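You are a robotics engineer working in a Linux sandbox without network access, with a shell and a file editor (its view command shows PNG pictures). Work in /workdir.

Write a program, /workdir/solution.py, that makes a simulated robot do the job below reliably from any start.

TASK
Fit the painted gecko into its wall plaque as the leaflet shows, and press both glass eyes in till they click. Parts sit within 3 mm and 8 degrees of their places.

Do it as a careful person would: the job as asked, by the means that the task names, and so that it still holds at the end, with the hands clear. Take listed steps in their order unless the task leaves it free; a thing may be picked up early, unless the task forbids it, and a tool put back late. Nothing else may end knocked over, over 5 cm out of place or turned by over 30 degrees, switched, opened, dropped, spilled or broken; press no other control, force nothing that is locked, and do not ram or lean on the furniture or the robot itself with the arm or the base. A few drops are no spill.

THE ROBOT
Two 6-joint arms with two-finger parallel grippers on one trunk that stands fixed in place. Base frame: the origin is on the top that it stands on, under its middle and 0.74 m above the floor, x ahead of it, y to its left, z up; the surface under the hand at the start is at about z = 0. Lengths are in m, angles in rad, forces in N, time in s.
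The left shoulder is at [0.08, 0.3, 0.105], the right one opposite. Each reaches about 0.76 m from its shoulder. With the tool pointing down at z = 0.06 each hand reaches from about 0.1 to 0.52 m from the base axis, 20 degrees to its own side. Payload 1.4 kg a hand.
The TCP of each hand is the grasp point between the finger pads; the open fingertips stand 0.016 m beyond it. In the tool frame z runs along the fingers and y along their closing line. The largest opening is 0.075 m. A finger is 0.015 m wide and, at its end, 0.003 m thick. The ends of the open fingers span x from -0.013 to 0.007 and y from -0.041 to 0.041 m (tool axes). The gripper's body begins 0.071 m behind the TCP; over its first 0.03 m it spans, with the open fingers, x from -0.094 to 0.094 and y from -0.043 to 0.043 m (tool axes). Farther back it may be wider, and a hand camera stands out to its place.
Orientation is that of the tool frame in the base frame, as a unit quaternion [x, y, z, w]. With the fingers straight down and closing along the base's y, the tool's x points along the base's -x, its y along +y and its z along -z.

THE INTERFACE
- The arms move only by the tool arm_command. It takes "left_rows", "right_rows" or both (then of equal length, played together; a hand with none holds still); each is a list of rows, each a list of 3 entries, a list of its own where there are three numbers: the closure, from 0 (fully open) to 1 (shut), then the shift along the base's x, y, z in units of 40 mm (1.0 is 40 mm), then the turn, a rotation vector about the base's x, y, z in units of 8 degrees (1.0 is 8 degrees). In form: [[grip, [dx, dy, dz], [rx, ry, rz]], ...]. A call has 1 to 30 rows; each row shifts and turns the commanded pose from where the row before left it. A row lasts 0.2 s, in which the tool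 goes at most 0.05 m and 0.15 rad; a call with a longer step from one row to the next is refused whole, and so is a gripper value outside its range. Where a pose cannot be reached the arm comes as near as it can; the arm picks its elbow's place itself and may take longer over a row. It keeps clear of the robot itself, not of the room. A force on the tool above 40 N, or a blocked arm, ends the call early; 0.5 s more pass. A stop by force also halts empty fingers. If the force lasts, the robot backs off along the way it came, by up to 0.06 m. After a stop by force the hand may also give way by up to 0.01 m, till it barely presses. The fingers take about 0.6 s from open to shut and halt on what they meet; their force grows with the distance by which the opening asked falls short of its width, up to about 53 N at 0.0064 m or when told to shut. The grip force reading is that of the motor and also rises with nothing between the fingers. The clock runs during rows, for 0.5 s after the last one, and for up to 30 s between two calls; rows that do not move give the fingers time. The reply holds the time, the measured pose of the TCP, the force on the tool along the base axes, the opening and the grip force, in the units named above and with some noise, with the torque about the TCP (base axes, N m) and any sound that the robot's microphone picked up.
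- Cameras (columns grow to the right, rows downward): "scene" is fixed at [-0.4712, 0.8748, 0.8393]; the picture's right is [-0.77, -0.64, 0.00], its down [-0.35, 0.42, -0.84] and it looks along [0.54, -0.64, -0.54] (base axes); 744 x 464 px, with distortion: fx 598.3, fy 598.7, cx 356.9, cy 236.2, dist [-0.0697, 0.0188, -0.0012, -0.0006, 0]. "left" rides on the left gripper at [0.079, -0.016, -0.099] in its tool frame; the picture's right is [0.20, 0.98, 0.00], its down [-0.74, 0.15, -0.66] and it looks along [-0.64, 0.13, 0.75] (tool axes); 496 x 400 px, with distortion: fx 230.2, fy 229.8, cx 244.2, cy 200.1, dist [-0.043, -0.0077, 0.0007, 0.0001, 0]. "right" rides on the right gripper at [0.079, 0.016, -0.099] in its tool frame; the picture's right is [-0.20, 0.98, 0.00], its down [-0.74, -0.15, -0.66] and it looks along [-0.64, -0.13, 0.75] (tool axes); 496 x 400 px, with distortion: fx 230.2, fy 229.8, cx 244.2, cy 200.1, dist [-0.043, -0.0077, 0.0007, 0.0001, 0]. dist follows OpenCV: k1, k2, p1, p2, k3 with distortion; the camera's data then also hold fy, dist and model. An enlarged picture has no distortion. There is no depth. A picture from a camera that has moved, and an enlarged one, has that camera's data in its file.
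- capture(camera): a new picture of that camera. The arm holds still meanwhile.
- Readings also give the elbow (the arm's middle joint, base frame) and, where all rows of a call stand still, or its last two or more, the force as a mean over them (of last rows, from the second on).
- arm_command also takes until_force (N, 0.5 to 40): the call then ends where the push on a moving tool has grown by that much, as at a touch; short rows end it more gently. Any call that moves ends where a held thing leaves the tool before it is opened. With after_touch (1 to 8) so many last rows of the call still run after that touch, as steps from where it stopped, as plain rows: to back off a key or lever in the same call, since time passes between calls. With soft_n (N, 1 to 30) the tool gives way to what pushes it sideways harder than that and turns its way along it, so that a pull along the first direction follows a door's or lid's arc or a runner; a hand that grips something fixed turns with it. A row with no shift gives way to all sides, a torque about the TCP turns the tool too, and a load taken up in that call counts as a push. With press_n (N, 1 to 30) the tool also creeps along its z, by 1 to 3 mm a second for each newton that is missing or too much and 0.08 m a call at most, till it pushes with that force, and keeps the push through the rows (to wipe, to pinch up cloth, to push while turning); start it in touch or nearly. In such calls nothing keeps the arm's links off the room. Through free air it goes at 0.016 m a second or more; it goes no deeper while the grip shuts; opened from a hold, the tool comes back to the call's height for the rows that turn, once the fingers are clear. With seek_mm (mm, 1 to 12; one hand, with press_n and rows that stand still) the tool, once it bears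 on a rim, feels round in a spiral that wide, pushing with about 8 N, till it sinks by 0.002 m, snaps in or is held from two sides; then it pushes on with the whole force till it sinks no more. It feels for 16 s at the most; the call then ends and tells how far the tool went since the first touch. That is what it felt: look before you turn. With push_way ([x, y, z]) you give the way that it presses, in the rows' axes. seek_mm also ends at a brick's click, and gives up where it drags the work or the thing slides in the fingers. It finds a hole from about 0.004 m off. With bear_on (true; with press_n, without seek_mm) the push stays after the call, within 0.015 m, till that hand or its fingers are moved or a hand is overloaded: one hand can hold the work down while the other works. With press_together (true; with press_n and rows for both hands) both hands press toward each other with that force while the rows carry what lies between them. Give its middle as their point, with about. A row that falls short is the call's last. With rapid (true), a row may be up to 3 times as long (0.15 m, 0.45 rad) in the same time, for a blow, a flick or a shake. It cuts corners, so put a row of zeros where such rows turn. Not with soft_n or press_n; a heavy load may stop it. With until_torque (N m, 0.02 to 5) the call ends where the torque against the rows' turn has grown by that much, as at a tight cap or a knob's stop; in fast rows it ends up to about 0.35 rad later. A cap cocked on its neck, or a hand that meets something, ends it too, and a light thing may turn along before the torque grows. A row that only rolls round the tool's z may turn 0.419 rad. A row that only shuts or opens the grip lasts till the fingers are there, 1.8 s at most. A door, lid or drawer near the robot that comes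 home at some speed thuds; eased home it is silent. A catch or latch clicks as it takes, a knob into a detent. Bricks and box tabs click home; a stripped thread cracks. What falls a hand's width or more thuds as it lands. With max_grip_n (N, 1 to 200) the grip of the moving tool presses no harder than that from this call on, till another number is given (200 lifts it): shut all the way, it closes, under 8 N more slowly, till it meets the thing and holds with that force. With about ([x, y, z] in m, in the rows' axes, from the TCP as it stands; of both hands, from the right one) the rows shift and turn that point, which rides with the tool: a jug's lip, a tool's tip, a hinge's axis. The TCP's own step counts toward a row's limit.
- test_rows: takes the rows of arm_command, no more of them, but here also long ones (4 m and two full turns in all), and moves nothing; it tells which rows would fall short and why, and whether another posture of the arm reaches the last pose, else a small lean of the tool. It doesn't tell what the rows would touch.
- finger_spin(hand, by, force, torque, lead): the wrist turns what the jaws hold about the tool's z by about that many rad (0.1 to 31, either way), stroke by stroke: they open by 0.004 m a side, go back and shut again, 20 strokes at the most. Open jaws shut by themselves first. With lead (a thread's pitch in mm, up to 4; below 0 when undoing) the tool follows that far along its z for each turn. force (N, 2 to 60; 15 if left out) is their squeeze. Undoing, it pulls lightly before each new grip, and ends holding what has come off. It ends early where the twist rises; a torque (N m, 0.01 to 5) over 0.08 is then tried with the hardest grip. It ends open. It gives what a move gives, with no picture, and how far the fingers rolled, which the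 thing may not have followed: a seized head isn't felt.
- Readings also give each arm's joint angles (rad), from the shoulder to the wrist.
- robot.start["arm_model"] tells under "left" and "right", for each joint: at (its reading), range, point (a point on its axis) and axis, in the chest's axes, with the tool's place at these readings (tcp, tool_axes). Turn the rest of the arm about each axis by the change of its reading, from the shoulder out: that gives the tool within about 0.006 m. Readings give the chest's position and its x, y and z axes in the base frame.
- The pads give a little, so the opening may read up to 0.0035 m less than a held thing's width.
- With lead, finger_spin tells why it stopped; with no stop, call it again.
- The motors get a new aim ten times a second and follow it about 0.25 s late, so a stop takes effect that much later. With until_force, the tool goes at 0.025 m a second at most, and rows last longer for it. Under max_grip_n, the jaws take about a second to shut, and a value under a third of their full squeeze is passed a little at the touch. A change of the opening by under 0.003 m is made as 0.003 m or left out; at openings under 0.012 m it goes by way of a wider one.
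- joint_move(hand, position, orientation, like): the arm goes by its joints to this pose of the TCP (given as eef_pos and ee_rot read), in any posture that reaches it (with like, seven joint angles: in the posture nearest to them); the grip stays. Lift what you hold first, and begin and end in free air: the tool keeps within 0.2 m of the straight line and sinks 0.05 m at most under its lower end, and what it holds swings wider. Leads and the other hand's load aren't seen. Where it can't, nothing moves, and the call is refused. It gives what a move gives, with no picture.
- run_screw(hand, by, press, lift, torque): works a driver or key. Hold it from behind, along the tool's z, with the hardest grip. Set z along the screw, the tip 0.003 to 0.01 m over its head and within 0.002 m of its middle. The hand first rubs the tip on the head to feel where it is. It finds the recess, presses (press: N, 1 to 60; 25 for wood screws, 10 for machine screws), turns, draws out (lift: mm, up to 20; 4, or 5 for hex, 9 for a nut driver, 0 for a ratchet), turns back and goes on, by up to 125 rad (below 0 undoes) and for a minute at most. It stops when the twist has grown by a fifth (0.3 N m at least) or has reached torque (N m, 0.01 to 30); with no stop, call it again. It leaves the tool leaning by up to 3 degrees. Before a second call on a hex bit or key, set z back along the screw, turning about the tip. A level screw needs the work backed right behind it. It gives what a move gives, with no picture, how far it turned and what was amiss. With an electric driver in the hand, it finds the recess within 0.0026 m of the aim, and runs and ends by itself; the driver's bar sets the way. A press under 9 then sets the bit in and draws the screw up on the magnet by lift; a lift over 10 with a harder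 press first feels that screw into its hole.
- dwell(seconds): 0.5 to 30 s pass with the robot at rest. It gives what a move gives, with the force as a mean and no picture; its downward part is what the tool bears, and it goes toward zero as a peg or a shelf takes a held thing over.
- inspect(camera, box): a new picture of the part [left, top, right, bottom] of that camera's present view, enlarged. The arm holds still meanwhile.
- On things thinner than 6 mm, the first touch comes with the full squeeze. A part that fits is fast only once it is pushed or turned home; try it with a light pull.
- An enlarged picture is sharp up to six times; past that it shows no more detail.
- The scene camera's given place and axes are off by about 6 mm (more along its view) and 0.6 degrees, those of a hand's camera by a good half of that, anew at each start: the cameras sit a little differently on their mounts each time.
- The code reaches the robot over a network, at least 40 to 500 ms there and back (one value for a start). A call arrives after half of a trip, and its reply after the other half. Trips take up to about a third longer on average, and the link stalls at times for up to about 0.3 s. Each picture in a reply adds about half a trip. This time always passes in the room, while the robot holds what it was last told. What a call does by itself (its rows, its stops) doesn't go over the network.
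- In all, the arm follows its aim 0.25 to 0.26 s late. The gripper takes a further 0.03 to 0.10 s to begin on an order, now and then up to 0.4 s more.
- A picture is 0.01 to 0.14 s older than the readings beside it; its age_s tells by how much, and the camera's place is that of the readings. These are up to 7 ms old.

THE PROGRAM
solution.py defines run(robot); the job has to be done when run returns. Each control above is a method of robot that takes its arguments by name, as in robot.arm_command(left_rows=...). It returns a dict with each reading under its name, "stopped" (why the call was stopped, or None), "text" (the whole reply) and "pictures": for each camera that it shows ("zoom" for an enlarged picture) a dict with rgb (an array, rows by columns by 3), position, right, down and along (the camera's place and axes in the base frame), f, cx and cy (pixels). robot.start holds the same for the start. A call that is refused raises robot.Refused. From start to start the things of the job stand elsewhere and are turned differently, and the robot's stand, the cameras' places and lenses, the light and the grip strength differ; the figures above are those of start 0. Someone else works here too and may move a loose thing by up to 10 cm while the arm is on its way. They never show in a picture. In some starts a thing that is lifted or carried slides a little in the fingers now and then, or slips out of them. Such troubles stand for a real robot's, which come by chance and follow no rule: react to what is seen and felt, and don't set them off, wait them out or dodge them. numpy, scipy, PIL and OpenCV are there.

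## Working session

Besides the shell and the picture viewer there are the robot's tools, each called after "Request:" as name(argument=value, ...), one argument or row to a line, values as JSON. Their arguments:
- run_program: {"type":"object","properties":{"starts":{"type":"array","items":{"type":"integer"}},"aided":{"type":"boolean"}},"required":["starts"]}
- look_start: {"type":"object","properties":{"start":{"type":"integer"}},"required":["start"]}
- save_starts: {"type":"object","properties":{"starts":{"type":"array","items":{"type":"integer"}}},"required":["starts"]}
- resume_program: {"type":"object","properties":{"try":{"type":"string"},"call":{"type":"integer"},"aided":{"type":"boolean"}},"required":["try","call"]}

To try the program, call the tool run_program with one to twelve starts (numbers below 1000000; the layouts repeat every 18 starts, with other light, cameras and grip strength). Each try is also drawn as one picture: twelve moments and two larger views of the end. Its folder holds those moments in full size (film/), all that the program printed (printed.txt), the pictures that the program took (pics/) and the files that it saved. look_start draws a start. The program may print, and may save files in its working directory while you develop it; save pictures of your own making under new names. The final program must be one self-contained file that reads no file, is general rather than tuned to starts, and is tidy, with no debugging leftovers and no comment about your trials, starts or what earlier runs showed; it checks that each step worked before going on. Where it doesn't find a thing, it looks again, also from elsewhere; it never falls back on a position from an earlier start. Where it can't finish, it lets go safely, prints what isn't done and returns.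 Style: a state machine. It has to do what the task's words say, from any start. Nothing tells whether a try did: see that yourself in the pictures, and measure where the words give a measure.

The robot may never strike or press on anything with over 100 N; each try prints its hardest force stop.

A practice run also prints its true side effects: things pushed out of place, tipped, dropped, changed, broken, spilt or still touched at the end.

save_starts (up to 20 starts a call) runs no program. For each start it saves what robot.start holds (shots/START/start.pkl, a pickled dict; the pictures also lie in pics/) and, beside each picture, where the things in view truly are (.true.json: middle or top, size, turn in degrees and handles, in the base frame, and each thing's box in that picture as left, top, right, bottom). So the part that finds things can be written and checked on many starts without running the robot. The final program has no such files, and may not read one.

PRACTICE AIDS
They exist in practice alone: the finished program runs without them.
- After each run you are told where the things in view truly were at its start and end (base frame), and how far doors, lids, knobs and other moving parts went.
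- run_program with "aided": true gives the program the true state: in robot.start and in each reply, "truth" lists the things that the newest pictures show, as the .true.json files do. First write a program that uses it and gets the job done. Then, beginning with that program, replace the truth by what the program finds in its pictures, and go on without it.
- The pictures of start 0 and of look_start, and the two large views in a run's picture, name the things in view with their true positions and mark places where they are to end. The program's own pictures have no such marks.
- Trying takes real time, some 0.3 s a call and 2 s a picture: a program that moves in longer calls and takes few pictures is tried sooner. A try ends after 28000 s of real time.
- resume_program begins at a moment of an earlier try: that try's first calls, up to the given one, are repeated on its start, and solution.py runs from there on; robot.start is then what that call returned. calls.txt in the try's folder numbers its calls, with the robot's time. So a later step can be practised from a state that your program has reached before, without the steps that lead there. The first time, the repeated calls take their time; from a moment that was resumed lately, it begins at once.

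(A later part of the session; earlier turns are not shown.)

Request:
run_program(
  starts=[9,13,14,15,16,17],
  aided=true,
)

```text
start 9: the program ran to its end; ended at 811 s after 527 calls; force stops 0; side effects: none; picture: runs/024_start9/film.png
truly, at the start (base frame, m): gecko plaque middle [0.329, -0.064, 0.008], turned -88.0 degrees; gecko body middle [0.461, 0.309, 0.013], turned -87.0 degrees; gecko head middle [0.468, -0.394, 0.012], turned -150.0 degrees; thick tail piece middle [0.178, -0.206, 0.008], turned 82.0 degrees; curled tail piece middle [0.322, 0.384, 0.008], turned 37.0 degrees; right front leg middle [0.392, -0.487, 0.008], turned 63.0 degrees; left front leg middle [0.335, 0.204, 0.018], turned -105.0 degrees; right hind leg middle [0.146, 0.141, 0.008], turned 88.0 degrees; left hind leg middle [0.303, -0.306, 0.018], turned -60.0 degrees; glass eye middle [0.41, 0.225, 0.021], turned -90.0 degrees; glass eye middle [0.454, 0.1, 0.006], turned -77.0 degrees; left gecko board middle [0.31, 0.245, 0.009], turned -90.0 degrees; right gecko board middle [0.31, -0.345, 0.005], turned -90.0 degrees; gecko leaflet middle [0.564, -0.063, 0.133], turned -89.0 degrees
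truly, at the end (base frame, m): gecko plaque middle [0.329, -0.064, 0.008], turned -88.0 degrees; gecko body middle [0.326, -0.034, 0.018], turned -88.0 degrees; gecko head middle [0.332, 0.047, 0.018], turned -90.0 degrees; thick tail piece middle [0.334, -0.129, 0.018], turned -88.0 degrees; curled tail piece middle [0.296, -0.162, 0.018], turned -88.0 degrees; right front leg middle [0.372, 0.005, 0.018], turned -88.0 degrees; left front leg middle [0.284, 0.022, 0.018], turned -88.0 degrees; right hind leg middle [0.377, -0.072, 0.018], turned -88.0 degrees; left hind leg middle [0.288, -0.085, 0.018], turned -87.0 degrees; glass eye middle [0.344, 0.047, 0.029], turned 59.0 degrees; right gecko board middle [0.31, -0.345, 0.005], turned -90.0 degrees; left gecko board middle [0.311, 0.245, 0.009], turned -90.0 degrees
460 t706 HEARD [heard: snap]
512 t790 HEARD [heard: snap]
The gecko is in its plaque and both eyes are pressed home.
527 t810 end: calls 527 pics 166 real 934 attempts [2 1 2 1 1 2 1 1 2 3]

start 13: the program ran to its end; ended at 772 s after 636 calls; force stops 0; side effects: none; picture: runs/024_start13/film.png
truly, at the start (base frame, m): gecko plaque middle [0.379, 0.053, 0.008], turned -90.0 degrees; gecko body middle [0.326, 0.499, 0.008], turned -178.0 degrees; gecko head middle [0.238, -0.201, 0.018], turned 6.0 degrees; thick tail piece middle [0.339, -0.318, 0.018], turned -33.0 degrees; curled tail piece middle [0.202, 0.149, 0.008], turned -136.0 degrees; right front leg middle [0.219, -0.121, 0.008], turned -117.0 degrees; left front leg middle [0.379, 0.301, 0.018], turned -107.0 degrees; right hind leg middle [0.381, 0.387, 0.018], turned -173.0 degrees; left hind leg middle [0.353, -0.206, 0.018], turned -60.0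 degrees; glass eye middle [0.455, 0.319, 0.021], turned -92.0 degrees; glass eye middle [0.616, 0.409, 0.006], turned 177.0 degrees; right gecko board middle [0.36, -0.245, 0.005], turned -90.0 degrees; left gecko board middle [0.356, 0.343, 0.009], turned -92.0 degrees; gecko leaflet middle [0.621, 0.031, 0.133], turned -92.0 degrees
truly, at the end (base frame, m): gecko plaque middle [0.379, 0.053, 0.008], turned -90.0 degrees; gecko body middle [0.376, 0.085, 0.018], turned -91.0 degrees; gecko head middle [0.385, 0.165, 0.018], turned -89.0 degrees; thick tail piece middle [0.381, -0.013, 0.018], turned -90.0 degrees; curled tail piece middle [0.342, -0.045, 0.018], turned -89.0 degrees; right front leg middle [0.424, 0.121, 0.018], turned -90.0 degrees; left front leg middle [0.336, 0.14, 0.018], turned -90.0 degrees; right hind leg middle [0.427, 0.042, 0.018], turned -89.0 degrees; left hind leg middle [0.338, 0.033, 0.018], turned -90.0 degrees; glass eye middle [0.455, 0.319, 0.021], turned -92.0 degrees; glass eye middle [0.258, 0.074, 0.009], turned 60.0 degrees; left gecko board middle [0.356, 0.343, 0.009], turned -92.0 degrees
285 t332 REGAIN right front leg 0.0138
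Stopped. Not fitted: eye, eye
636 t772 end: calls 636 pics 193 real 883 attempts [1 1 2 1 1 3 1 1 15 10]

start 14: the program ran to its end; ended at 554 s after 484 calls; force stops 0; side effects: none; picture: runs/024_start14/film.png
truly, at the start (base frame, m): gecko plaque middle [0.364, 0.063, 0.008], turned -92.0 degrees; gecko body middle [0.386, 0.428, 0.018], turned -32.0 degrees; gecko head middle [0.193, -0.112, 0.008], turned -114.0 degrees; thick tail piece middle [0.305, -0.342, 0.018], turned -7.0 degrees; curled tail piece middle [0.206, 0.465, 0.008], turned -66.0 degrees; right front leg middle [0.492, -0.35, 0.014], turned -175.0 degrees; left front leg middle [0.385, 0.304, 0.018], turned -105.0 degrees; right hind leg middle [0.197, 0.291, 0.008], turned -36.0 degrees; left hind leg middle [0.339, -0.206, 0.018], turned -59.0 degrees; glass eye middle [0.46, 0.325, 0.021], turned -90.0 degrees; glass eye middle [0.174, 0.403, 0.006], turned -93.0 degrees; left gecko board middle [0.36, 0.345, 0.009], turned -90.0 degrees; right gecko board middle [0.347, -0.245, 0.005], turned -89.0 degrees; gecko leaflet middle [0.619, 0.035, 0.133], turned -90.0 degrees
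truly, at the end (base frame, m): gecko plaque middle [0.364, 0.063, 0.008], turned -92.0 degrees; gecko body middle [0.364, 0.093, 0.018], turned -92.0 degrees; gecko head middle [0.374, 0.174, 0.018], turned -91.0 degrees; thick tail piece middle [0.365, -0.003, 0.018], turned -92.0 degrees; curled tail piece middle [0.324, -0.033, 0.018], turned -93.0 degrees; right front leg middle [0.412, 0.129, 0.018], turned -92.0 degrees; left front leg middle [0.326, 0.151, 0.018], turned -92.0 degrees; right hind leg middle [0.412, 0.05, 0.018], turned -92.0 degrees; left hind leg middle [0.322, 0.045, 0.018], turned -92.0 degrees; glass eye middle [0.386, 0.173, 0.029], turned -78.0 degrees; glass eye middle [0.365, 0.174, 0.029], turned -167.0 degrees; left gecko board middle [0.36, 0.345, 0.009], turned -90.0 degrees; right gecko board middle [0.347, -0.245, 0.005], turned -89.0 degrees
420 t489 HEARD [heard: snap]
463 t538 HEARD [heard: snap]
The gecko is in its plaque and both eyes are pressed home.
484 t554 end: calls 484 pics 149 real 685 attempts [1 1 2 1 1 2 1 2 2 2]

start 15: the program ran to its end; ended at 678 s after 473 calls; force stops 0; side effects: none; picture: runs/024_start15/film.png
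truly, at the start (base frame, m): gecko plaque middle [0.373, -0.046, 0.008], turned -87.0 degrees; gecko body middle [0.383, 0.36, 0.017], turned 106.0 degrees; gecko head middle [0.224, -0.423, 0.018], turned 129.0 degrees; thick tail piece middle [0.205, -0.15, 0.008], turned 5.0 degrees; curled tail piece middle [0.182, 0.128, 0.008], turned -9.0 degrees; right front leg middle [0.429, -0.284, 0.018], turned 39.0 degrees; left front leg middle [0.385, 0.204, 0.018], turned -105.0 degrees; right hind leg middle [0.507, 0.295, 0.015], turned 138.0 degrees; left hind leg middle [0.34, -0.301, 0.018], turned -64.0 degrees; glass eye middle [0.46, 0.225, 0.021], turned -90.0 degrees; glass eye middle [0.318, 0.334, 0.016], turned 4.0 degrees; left gecko board middle [0.36, 0.245, 0.009], turned -90.0 degrees; right gecko board middle [0.345, -0.341, 0.005], turned -94.0 degrees; gecko leaflet middle [0.618, -0.044, 0.133], turned -94.0 degrees
truly, at the end (base frame, m): gecko plaque middle [0.374, -0.046, 0.008], turned -87.0 degrees; gecko body middle [0.37, -0.016, 0.018], turned -87.0 degrees; gecko head middle [0.374, 0.066, 0.018], turned -86.0 degrees; thick tail piece middle [0.38, -0.112, 0.018], turned -87.0 degrees; curled tail piece middle [0.342, -0.146, 0.018], turned -87.0 degrees; right front leg middle [0.416, 0.023, 0.018], turned -87.0 degrees; left front leg middle [0.328, 0.038, 0.018], turned -87.0 degrees; right hind leg middle [0.422, -0.055, 0.018], turned -87.0 degrees; left hind leg middle [0.334, -0.068, 0.018], turned -87.0 degrees; glass eye middle [0.386, 0.066, 0.029], turned 57.0 degrees; glass eye middle [0.365, 0.065, 0.029], turned 168.0 degrees; right gecko board middle [0.345, -0.341, 0.005], turned -94.0 degrees
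82 t110 REGAIN body 0.0000
410 t587 HEARD [heard: snap]
458 t658 HEARD [heard: snap]
The gecko is in its plaque and both eyes are pressed home.
473 t678 end: calls 473 pics 143 real 791 attempts [2 1 1 1 1 2 1 2 2 2]

start 16: the program ran to its end; ended at 801 s after 538 calls; force stops 0; side effects: none; picture: runs/024_start16/film.png
truly, at the start (base frame, m): gecko plaque middle [0.327, -0.005, 0.008], turned -88.0 degrees; gecko body middle [0.46, 0.364, 0.014], turned 65.0 degrees; gecko head middle [0.149, -0.129, 0.008], turned 41.0 degrees; thick tail piece middle [0.173, -0.312, 0.015], turned 102.0 degrees; curled tail piece middle [0.186, 0.145, 0.008], turned -1.0 degrees; right front leg middle [0.416, -0.227, 0.018], turned 108.0 degrees; left front leg middle [0.335, 0.254, 0.018], turned -105.0 degrees; right hind leg middle [0.286, 0.385, 0.018], turned -20.0 degrees; left hind leg middle [0.303, -0.256, 0.018], turned -60.0 degrees; glass eye middle [0.41, 0.275, 0.021], turned -90.0 degrees; glass eye middle [0.281, 0.231, 0.016], turned 26.0 degrees; left gecko board middle [0.31, 0.295, 0.009], turned -90.0 degrees; right gecko board middle [0.31, -0.295, 0.005], turned -90.0 degrees; gecko leaflet middle [0.569, 0.027, 0.133], turned -92.0 degrees
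truly, at the end (base frame, m): gecko plaque middle [0.327, -0.005, 0.008], turned -88.0 degrees; gecko body middle [0.324, 0.025, 0.018], turned -88.0 degrees; gecko head middle [0.33, 0.106, 0.018], turned -90.0 degrees; thick tail piece middle [0.333, -0.072, 0.018], turned -88.0 degrees; curled tail piece middle [0.294, -0.104, 0.018], turned -88.0 degrees; right front leg middle [0.371, 0.064, 0.018], turned -88.0 degrees; left front leg middle [0.282, 0.08, 0.018], turned -88.0 degrees; right hind leg middle [0.376, -0.014, 0.018], turned -88.0 degrees; left hind leg middle [0.287, -0.026, 0.018], turned -88.0 degrees; glass eye middle [0.321, 0.106, 0.029], turned 71.0 degrees; glass eye middle [0.342, 0.106, 0.029], turned 150.0 degrees; right gecko board middle [0.31, -0.295, 0.005], turned -90.0 degrees; left gecko board middle [0.31, 0.295, 0.009], turned -90.0 degrees
453 t671 HEARD [heard: snap]
523 t781 HEARD [heard: snap]
The gecko is in its plaque and both eyes are pressed home.
538 t801 end: calls 538 pics 158 real 975 attempts [1 1 1 1 1 2 1 1 6 2]

start 17: the program ran to its end; ended at 211 s after 170 calls; force stops 0; side effects: none; picture: runs/024_start17/film.png
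truly, at the start (base frame, m): gecko plaque middle [0.32, 0.05, 0.008], turned -90.0 degrees; gecko body middle [0.5, 0.336, 0.008], turned 131.0 degrees; gecko head middle [0.476, -0.316, 0.008], turned 46.0 degrees; thick tail piece middle [0.132, 0.009, 0.008], turned 106.0 degrees; curled tail piece middle [0.151, 0.215, 0.008], turned -72.0 degrees; right front leg middle [0.395, -0.353, 0.017], turned -79.0 degrees; left front leg middle [0.335, 0.304, 0.018], turned -105.0 degrees; right hind leg middle [0.351, 0.42, 0.018], turned 48.0 degrees; left hind leg middle [0.303, -0.206, 0.018], turned -60.0 degrees; glass eye middle [0.41, 0.325, 0.021], turned -90.0 degrees; left gecko board middle [0.31, 0.345, 0.009], turned -90.0 degrees; right gecko board middle [0.31, -0.245, 0.005], turned -90.0 degrees; gecko leaflet middle [0.566, 0.044, 0.133], turned -89.0 degrees; right herb greenhouse board middle [0.45, -0.37, -0.289], turned -90.0 degrees
truly, at the end (base frame, m): gecko plaque middle [0.32, 0.05, 0.008], turned -90.0 degrees; gecko body middle [0.5, 0.336, 0.008], turned 131.0 degrees; gecko head middle [0.476, -0.316, 0.008], turned 46.0 degrees; thick tail piece middle [0.132, 0.009, 0.008], turned 106.0 degrees; curled tail piece middle [0.151, 0.215, 0.008], turned -72.0 degrees; right front leg middle [0.395, -0.353, 0.017], turned -79.0 degrees; left front leg middle [0.335, 0.304, 0.018], turned -105.0 degrees; right hind leg middle [0.351, 0.42, 0.018], turned 48.0 degrees; left hind leg middle [0.303, -0.206, 0.018], turned -60.0 degrees; glass eye middle [0.41, 0.325, 0.021], turned -90.0 degrees; left gecko board middle [0.31, 0.345, 0.009], turned -90.0 degrees; right gecko board middle [0.31, -0.245, 0.005], turned -90.0 degrees
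Stopped. Not fitted: body, head, thick tail, curled tail, left front leg, right front leg, left hind leg, right hind leg, eye, eye
170 t211 end: calls 170 pics 98 real 240 attempts [15 0 0 0 0 0 0 0 0 0]
```

```bash
cd /workdir; echo ---17; sed -n 1,200p runs/024_start17/log.txt | grep -v "calibrate\|go \|no eye" | cut -c1-170 | sed -n 1,75p
```

```text
---17
0 t0 == PREPARE 
7 t10   saw 001 plaque [1.00 0.99]  [0.3418 0.0442 0.0051] yaw -90.4 tilt 0.5 [201 230]
7 t10 == CALIBRATE 
10 t18   saw 002 plaque [1.00 0.71]  [0.3203 0.0548 0.0114] yaw -87.8 tilt 2.7 [412 459]
13 t22   saw 003 plaque [1.00 0.80]  [0.3160 0.0420 0.0063] yaw -88.5 tilt 1.0 [300 399]
16 t25   saw 004 plaque [1.00 0.87]  [0.3220 0.0470 0.0075] yaw -89.9 tilt 0.1 [320 452]
19 t29   saw 005 plaque [1.00 0.99]  [0.3195 0.0476 0.0078] yaw -89.7 tilt 0.3 [376 445]
22 t32   saw 006 plaque [0.99 1.00]  [0.3214 0.0472 0.0084] yaw -90.0 tilt 0.3 [407 447]
25 t36   saw 007 plaque [1.00 0.99]  [0.3206 0.0475 0.0083] yaw -90.0 tilt 0.1 [423 448]
30 t50   saw 008 plaque [0.98 0.61]  [0.3128 0.0505 0.0149] yaw -86.2 tilt 5.2 [419 433]
33 t53   saw 009 plaque [0.97 0.79]  [0.3238 0.0465 0.0081] yaw -90.2 tilt 0.2 [371 443]
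36 t57   saw 010 plaque [0.99 0.96]  [0.3218 0.0456 0.0083] yaw -90.3 tilt 0.4 [368 439]
39 t60   saw 011 plaque [0.99 0.98]  [0.3233 0.0466 0.0079] yaw -90.3 tilt 0.3 [423 448]
42 t64   saw 012 plaque [1.00 1.00]  [0.3215 0.0473 0.0080] yaw -90.3 tilt 0.5 [388 481]
45 t68   saw 013 plaque [0.99 1.00]  [0.3228 0.0475 0.0076] yaw -90.7 tilt 0.3 [411 451]
45 t68 == SURVEY 
49 t73   saw 014 curled tail [1.00 1.00]  [0.1579 0.2162 0.0082] yaw -71.5 tilt 0.2 [72 63]
50 t73   saw 015 left front leg [1.00 1.00]  [0.3419 0.3046 0.0186] yaw -105.1 tilt 0.3 [48 63]
59 t84   saw 021 thick tail [1.00 1.00]  [0.1345 0.0115 0.0080] yaw 105.5 tilt 0.8 [96 69]
60 t84   saw 022 body [1.00 0.95]  [0.5076 0.3337 0.0080] yaw 130.3 tilt 0.4 [194 58]
61 t84   MISS 023  NONE suspect [0.3535 0.4368 0.018 ]
62 t84   saw 024 eye [0.86 0.00] z 0.0060 miss -9.2 [0.1696 0.1261 0.0177] yaw -163.0 tilt 120.6 [69 0 0]
72 t102   saw 029 right front leg [1.00 1.00]  [0.3920 -0.3558 0.0176] yaw -81.5 tilt 27.9 [72 58]
73 t102   saw 030 head [1.00 1.00]  [0.4742 -0.3201 0.0079] yaw 45.9 tilt 0.2 [96 60]
74 t102   saw 031 left hind leg [1.00 1.00]  [0.3013 -0.2085 0.0187] yaw -61.0 tilt 0.6 [72 57]
91 t126   MISS 042  NONE suspect [ 0.1791 -0.7207  0.018 ]
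92 t126   MISS 043  NONE suspect [ 0.3445 -0.6742  0.018 ]
93 t126   MISS 044  NONE suspect [ 0.1754 -0.6719  0.018 ]
94 t126   saw 045 body [1.00 0.97]  [0.5016 0.3229 0.0142] yaw 130.3 tilt 0.5 [240 75]
94 t126   saw 045 right hind leg [0.96 0.92]  [0.3547 0.4107 0.0213] yaw 47.9 tilt 0.2 [72 49]
101 t126   MISS 051  NONE suspect [ 0.1787 -0.7209  0.018 ]
102 t126   MISS 052  NONE suspect [ 0.3428 -0.6749  0.018 ]
103 t126   MISS 053  NONE suspect [ 0.1606 -0.6716  0.018 ]
112 t148   saw 059 eye [0.98 1.00] z 0.0180 miss 1.9 [0.4211 0.3227 0.0161] yaw -2.2 tilt 1.9 [57 15 0]
112 t148 furniture [0.4800 0.0340 0.0000] [[309.00 -245.00 -90.00] [315.00 343.00 -90.00]] plaque [0.3238 0.0478 0.0080] -90.7496
112 t148   known body [0.5030 0.3246 0.0130] 0
112 t148   known head [0.4742 -0.3201 0.0079] 0
112 t148   known thick tail [0.1345 0.0115 0.0080] 0
112 t148   known curled tail [0.1579 0.2162 0.0082] 0
112 t148   known left front leg [0.3419 0.3046 0.0186] 0
112 t148   known right front leg [0.3920 -0.3558 0.0176] 28
112 t148   known left hind leg [0.3013 -0.2085 0.0187] 0
112 t148   known right hind leg [0.3629 0.4227 0.0130] 0
112 t148   known eye [0.1760 0.1249 0.0060] 88
112 t148   known eye [0.4193 0.3225 0.0180] 0
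112 t148 == CHOOSE 
112 t148 == APPROACH body
112 t148 plan body None
112 t148 == SEARCH body
116 t153   saw 060 body [1.00 1.00]  [0.5098 0.3333 0.0086] yaw 130.5 tilt 0.2 [276 93]
116 t153 == CHOOSE body
116 t153 == APPROACH body
116 t153 plan body None
116 t153 == SEARCH body
120 t157   saw 061 body [1.00 1.00]  [0.5097 0.3335 0.0083] yaw 130.5 tilt 0.1 [276 90]
120 t157 == CHOOSE body
120 t157 == APPROACH body
120 t157 plan body None
120 t157 == SEARCH body
124 t161   saw 062 body [1.00 1.00]  [0.5098 0.3334 0.0083] yaw 130.5 tilt 0.2 [276 90]
124 t161 == CHOOSE body
124 t161 == APPROACH body
124 t161 plan body None
124 t161 == SEARCH body
128 t165   saw 063 body [1.00 1.00]  [0.5097 0.3330 0.0082] yaw 130.5 tilt 0.1 [276 91]
128 t165 == CHOOSE body
128 t165 == APPROACH body
128 t165 plan body None
128 t165 == SEARCH body
132 t169   saw 064 body [1.00 1.00]  [0.5096 0.3330 0.0083] yaw 130.5 tilt 0.1 [276 91]
132 t169 == CHOOSE body
132 t169 == APPROACH body
132 t169 plan body None
132 t169 == SEARCH body
136 t173   saw 065 body [1.00 1.00]  [0.5095 0.3328 0.0082] yaw 130.4 tilt 0.2 [276 91]
```

```bash
cd /workdir; f=runs/024_start13/log.txt; n=$(grep -n "APPROACH eye" $f | head -1 | cut -d: -f1); tail -n +$n $f | grep -v "calibrate\|no eye\|hold change" | cut -c1-150 | head -120
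```

```text
393 t460 == APPROACH eye
393 t460 plan eye left stop(0.26,0.06) c12.8 lean-36 w12 gap7 gc0.7
394 t460 go left [0.5823 0.3689 0.0789] 3
396 t465   saw 118 eye [1.00 0.00] z 0.0062 miss -3.9 [0.6362 0.3999 0.0080] yaw 169.0 tilt 88.2 [63 0 0]
396 t465 plan eye left stop(0.26,0.06) c13.1 lean-36 w12 gap7 gc0.7
397 t465 go left [0.6178 0.4036 0.0633] 1
399 t468   saw 119 eye [1.00 0.00] z 0.0048 miss 18.4 [0.6692 0.3996 -0.0107] yaw -155.7 tilt 109.6 [63 0 0]
399 t468 plan eye left stop(0.26,0.06) c14.0 lean-36 w14 gap7 gc1.7
400 t468 go left [0.6184 0.3962 0.0619] 1
402 t471   saw 120 eye [0.99 0.00] z 0.0063 miss -5.0 [0.6329 0.3982 0.0115] yaw -163.4 tilt 96.1 [69 0 0]
402 t471 plan eye left stop(0.26,0.06) c13.0 lean-36 w12 gap7 gc0.7
402 t471 == GRASP eye
404 t473   saw 121 eye [0.98 0.00] z 0.0047 miss 11.3 [0.6615 0.4057 -0.0049] yaw -139.6 tilt 95.1 [66 0 0]
404 t473 correction [0.12 0.17 1.94 -21.98 -0.00 -30.25]
405 t476 == CHOOSE eye
405 t476 == APPROACH eye
405 t476 plan eye left stop(0.26,0.06) c14.0 lean-36 w14 gap7 gc1.7
406 t476 go left [0.6196 0.3993 0.0617] 1
408 t477   saw 122 eye [1.00 0.00] z 0.0062 miss -4.1 [0.6858 0.4095 0.0101] yaw -135.6 tilt 90.3 [47 0 0]
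408 t477 plan eye left stop(0.26,0.06) c15.2 lean-48 w14 gap7 gc2.2
409 t477 go left [0.6743 0.4092 0.0621] 1
411 t479   saw 123 eye [0.97 0.78] z 0.0051 miss 6.2 [0.6611 0.4042 -0.0021] yaw -5.4 tilt 67.3 [31 9 0]
411 t479 plan eye left stop(0.26,0.06) c13.3 lean-36 w12 gap7 gc0.7
412 t479 go left [0.6245 0.4065 0.0622] 1
414 t482   saw 124 eye [1.00 0.00] z 0.0037 miss 8.0 [0.6693 0.4035 -0.0117] yaw 131.7 tilt 108.7 [62 0 5]
414 t482 plan eye left stop(0.26,0.06) c14.8 lean-36 w16 gap7 gc2.4
415 t482 go left [0.6182 0.4000 0.0607] 1
417 t485   saw 125 eye [0.92 0.00] z 0.0037 miss 11.4 [0.6709 0.4052 -0.0130] yaw -131.8 tilt 93.0 [63 0 0]
417 t485 plan eye left stop(0.26,0.06) c14.0 lean-36 w14 gap7 gc1.7
417 t485 == GRASP eye
419 t487   saw 126 eye [1.00 0.00] z 0.0056 miss 0.6 [0.6348 0.3981 0.0107] yaw -179.9 tilt 96.5 [70 0 0]
419 t487 correction [-4.18 2.95 0.63 27.21 -0.00 37.45]
420 t490 == CHOOSE eye
420 t490 == APPROACH eye
420 t490 plan eye left stop(0.26,0.06) c13.1 lean-36 w12 gap7 gc0.7
421 t490 go left [0.6219 0.4014 0.0627] 1
423 t492   saw 127 eye [0.97 0.00] z 0.0052 miss 1.7 [0.6352 0.4019 0.0078] yaw 177.9 tilt 85.3 [63 0 0]
423 t492 plan eye left stop(0.26,0.06) c13.0 lean-36 w12 gap7 gc0.7
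423 t492 == GRASP eye
425 t494   saw 128 eye [0.99 0.00] z 0.0042 miss 3.5 [0.6576 0.4016 -0.0022] yaw -148.5 tilt 100.6 [69 0 0]
425 t494 correction [-1.90 -2.44 2.66 -22.50 0.00 -30.97]
426 t496 == CHOOSE eye
426 t496 == APPROACH eye
426 t496 plan eye left stop(0.26,0.06) c13.4 lean-36 w12 gap7 gc0.7
427 t496 go left [0.6251 0.3886 0.0613] 1
429 t499   saw 129 eye [0.98 0.00] z 0.0057 miss 0.2 [0.6371 0.3982 0.0097] yaw 174.3 tilt 89.6 [62 0 9]
429 t499 plan eye left stop(0.26,0.06) c13.2 lean-36 w12 gap7 gc0.7
430 t499 go left [0.6211 0.4040 0.0628] 1
432 t502   saw 130 eye [1.00 0.00] z 0.0057 miss 0.2 [0.6358 0.4020 0.0089] yaw 176.2 tilt 86.8 [69 0 0]
432 t502 plan eye left stop(0.26,0.06) c13.0 lean-36 w12 gap7 gc0.7
432 t502 == GRASP eye
434 t504   saw 131 eye [1.00 0.00] z 0.0048 miss 1.9 [0.6558 0.4017 -0.0001] yaw 159.7 tilt 119.4 [68 0 0]
434 t504 correction [1.37 -0.38 0.15 10.79 0.00 14.85]
435 t507 == CHOOSE eye
435 t507 == APPROACH eye
435 t507 plan eye left stop(0.26,0.06) c14.0 lean-36 w14 gap7 gc1.7
436 t507 go left [0.6189 0.3970 0.0619] 1
438 t508   saw 132 eye [1.00 0.00] z 0.0060 miss -1.8 [0.6736 0.4070 0.0089] yaw -160.7 tilt 102.4 [68 0 0]
438 t508 plan eye left stop(0.26,0.06) c14.3 lean-48 w12 gap7 gc1.2
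439 t508 go left [0.6602 0.3984 0.0619] 1
441 t511   saw 133 eye [1.00 0.00] z 0.0063 miss -3.0 [0.6368 0.3986 0.0090] yaw 172.2 tilt 89.2 [63 0 7]
441 t511 plan eye left stop(0.26,0.06) c13.1 lean-36 w12 gap7 gc0.7
442 t511 go left [0.6192 0.4029 0.0633] 1
444 t514   saw 134 eye [1.00 0.00] z 0.0049 miss 14.9 [0.6635 0.4021 -0.0073] yaw -125.9 tilt 108.6 [69 0 0]
444 t514 plan eye left stop(0.26,0.06) c13.3 lean-36 w12 gap7 gc0.7
445 t514 go left [0.6222 0.3873 0.0619] 1
447 t517   saw 135 eye [1.00 0.00] z 0.0047 miss 2.9 [0.6367 0.3983 0.0089] yaw 173.9 tilt 91.0 [63 0 10]
447 t517 plan eye left stop(0.26,0.06) c13.1 lean-36 w12 gap7 gc0.7
448 t517 go left [0.6203 0.4041 0.0618] 1
450 t521   saw 136 eye [0.99 0.00] z 0.0037 miss 5.2 [0.6640 0.4016 -0.0081] yaw -167.1 tilt 107.6 [69 0 0]
450 t521 plan eye left stop(0.26,0.06) c13.3 lean-36 w12 gap7 gc0.7
450 t521 == SEARCH eye
451 t521 go left [0.5643 0.4356 0.0809] 1
454 t523   saw 137 eye [1.00 0.00] z 0.0050 miss 18.9 [0.6718 0.3930 -0.0114] yaw 134.6 tilt 107.1 [69 0 0]
454 t523 == CHOOSE eye
454 t523 == APPROACH eye
454 t523 plan eye left stop(0.26,0.06) c14.0 lean-36 w14 gap7 gc1.7
455 t523 go left [0.6166 0.4050 0.0621] 1
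457 t526   saw 138 eye [1.00 0.00] z 0.0044 miss 12.9 [0.6685 0.4005 -0.0112] yaw 141.6 tilt 114.1 [68 0 0]
457 t526 plan eye left stop(0.26,0.06) c14.1 lean-36 w14 gap7 gc1.7
457 t526 == GRASP eye
459 t528   saw 139 eye [0.96 0.00] z 0.0039 miss 8.3 [0.6578 0.3995 -0.0013] yaw 138.2 tilt 102.3 [69 0 0]
459 t528 correction [-4.68 -1.57 4.05 -4.37 -0.00 -6.01]
469 t541 ground [1.18 0.04 3.55] [0.90 0.80 3.90]
469 t541 at pick [1.18 0.04 2.19] [-2.23 0.17 -1.08 -0.26 -0.90 0.17]
470 t542 width 0.0114 0.0139
472 t544   saw 140 eye [0.85 0.00]  [0.6424 0.4011 0.0276] yaw 142.4 tilt 89.3 [34 0 0]
472 t544 == CARRY eye
472 t544 onward left stop(0.26,0.06) c12.0 lean0 w14 gap0 gc0.0
473 t544 go left [0.2594 0.0582 0.0608] 3
474 t552 == SET_DOWN eye
475 t552   MISS 141 eye NONE 
477 t556 == RELEASE eye
481 t561 == CHECK eye
482 t561   saw 142 eye [0.92 0.00] z 0.0046 miss 25.9 [0.2893 0.0568 -0.0187] yaw -137.3 tilt 104.0 [62 0 6]
482 t561 == CHOOSE eye
482 t561 == APPROACH eye
482 t561 plan eye left stop(0.26,0.06) c11.7 lean-0 w12 gap7 gc0.0
483 t561 go left [0.2763 0.0786 0.0606] 1
485 t567   saw 143 eye [1.00 1.00] z 0.0059 miss -3.4 [0.2584 0.0631 0.0093] yaw 168.4 tilt 89.1 [50 9 16]
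485 t567 plan eye left stop(0.26,0.06) c11.7 lean-12 w12 gap7 gc0.1
486 t567 go left [0.2346 0.0645 0.0630] 1
488 t573   saw 144 eye [0.98 0.00] z 0.0058 miss 0.0 [0.2535 0.0618 0.0096] yaw 175.1 tilt 91.0 [63 0 5]
488 t573 plan eye left stop(0.26,0.06) c11.6 lean-12 w12 gap7 gc0.1
488 t573 == GRASP eye
490 t576   saw 145 eye [1.00 0.00] z 0.0058 miss 0.0 [0.2534 0.0616 0.0094] yaw 167.1 tilt 89.4 [62 0 9]
490 t576 correction [0.28 -0.07 -0.07 0.38 0.00 1.77]
491 t578 at pick [2.24 -0.36 22.83] [-6.96 -0.05 -21.86 -0.62 -1.03 -1.82]
492 t580 == CHOOSE eye
492 t580 == APPROACH eye
492 t580 plan eye left stop(0.26,0.06) c11.7 lean0 w12 gap7 gc0.0
493 t580 go left [0.2347 0.0647 0.0618] 1
495 t582   saw 146 eye [1.00 0.00] z 0.0060 miss -0.3 [0.2542 0.0616 0.0096] yaw 173.3 tilt 92.5 [62 0 10]
495 t582 plan eye left stop(0.26,0.06) c11.6 lean0 w12 gap7 gc0.0
495 t582 == GRASP eye
497 t585   saw 147 eye [1.00 0.00] z 0.0063 miss -3.5 [0.2530 0.0615 0.0115] yaw 177.6 tilt 92.3 [63 0 12]
497 t585 correction [0.50 0.04 -0.35 -0.00 -0.00 -0.43]
498 t587 at pick [2.22 -1.30 23.35] [-2.36 -1.04 -23.35 -0.30 -1.08 0.42]
499 t588 == CHOOSE eye
499 t588 == APPROACH eye
```

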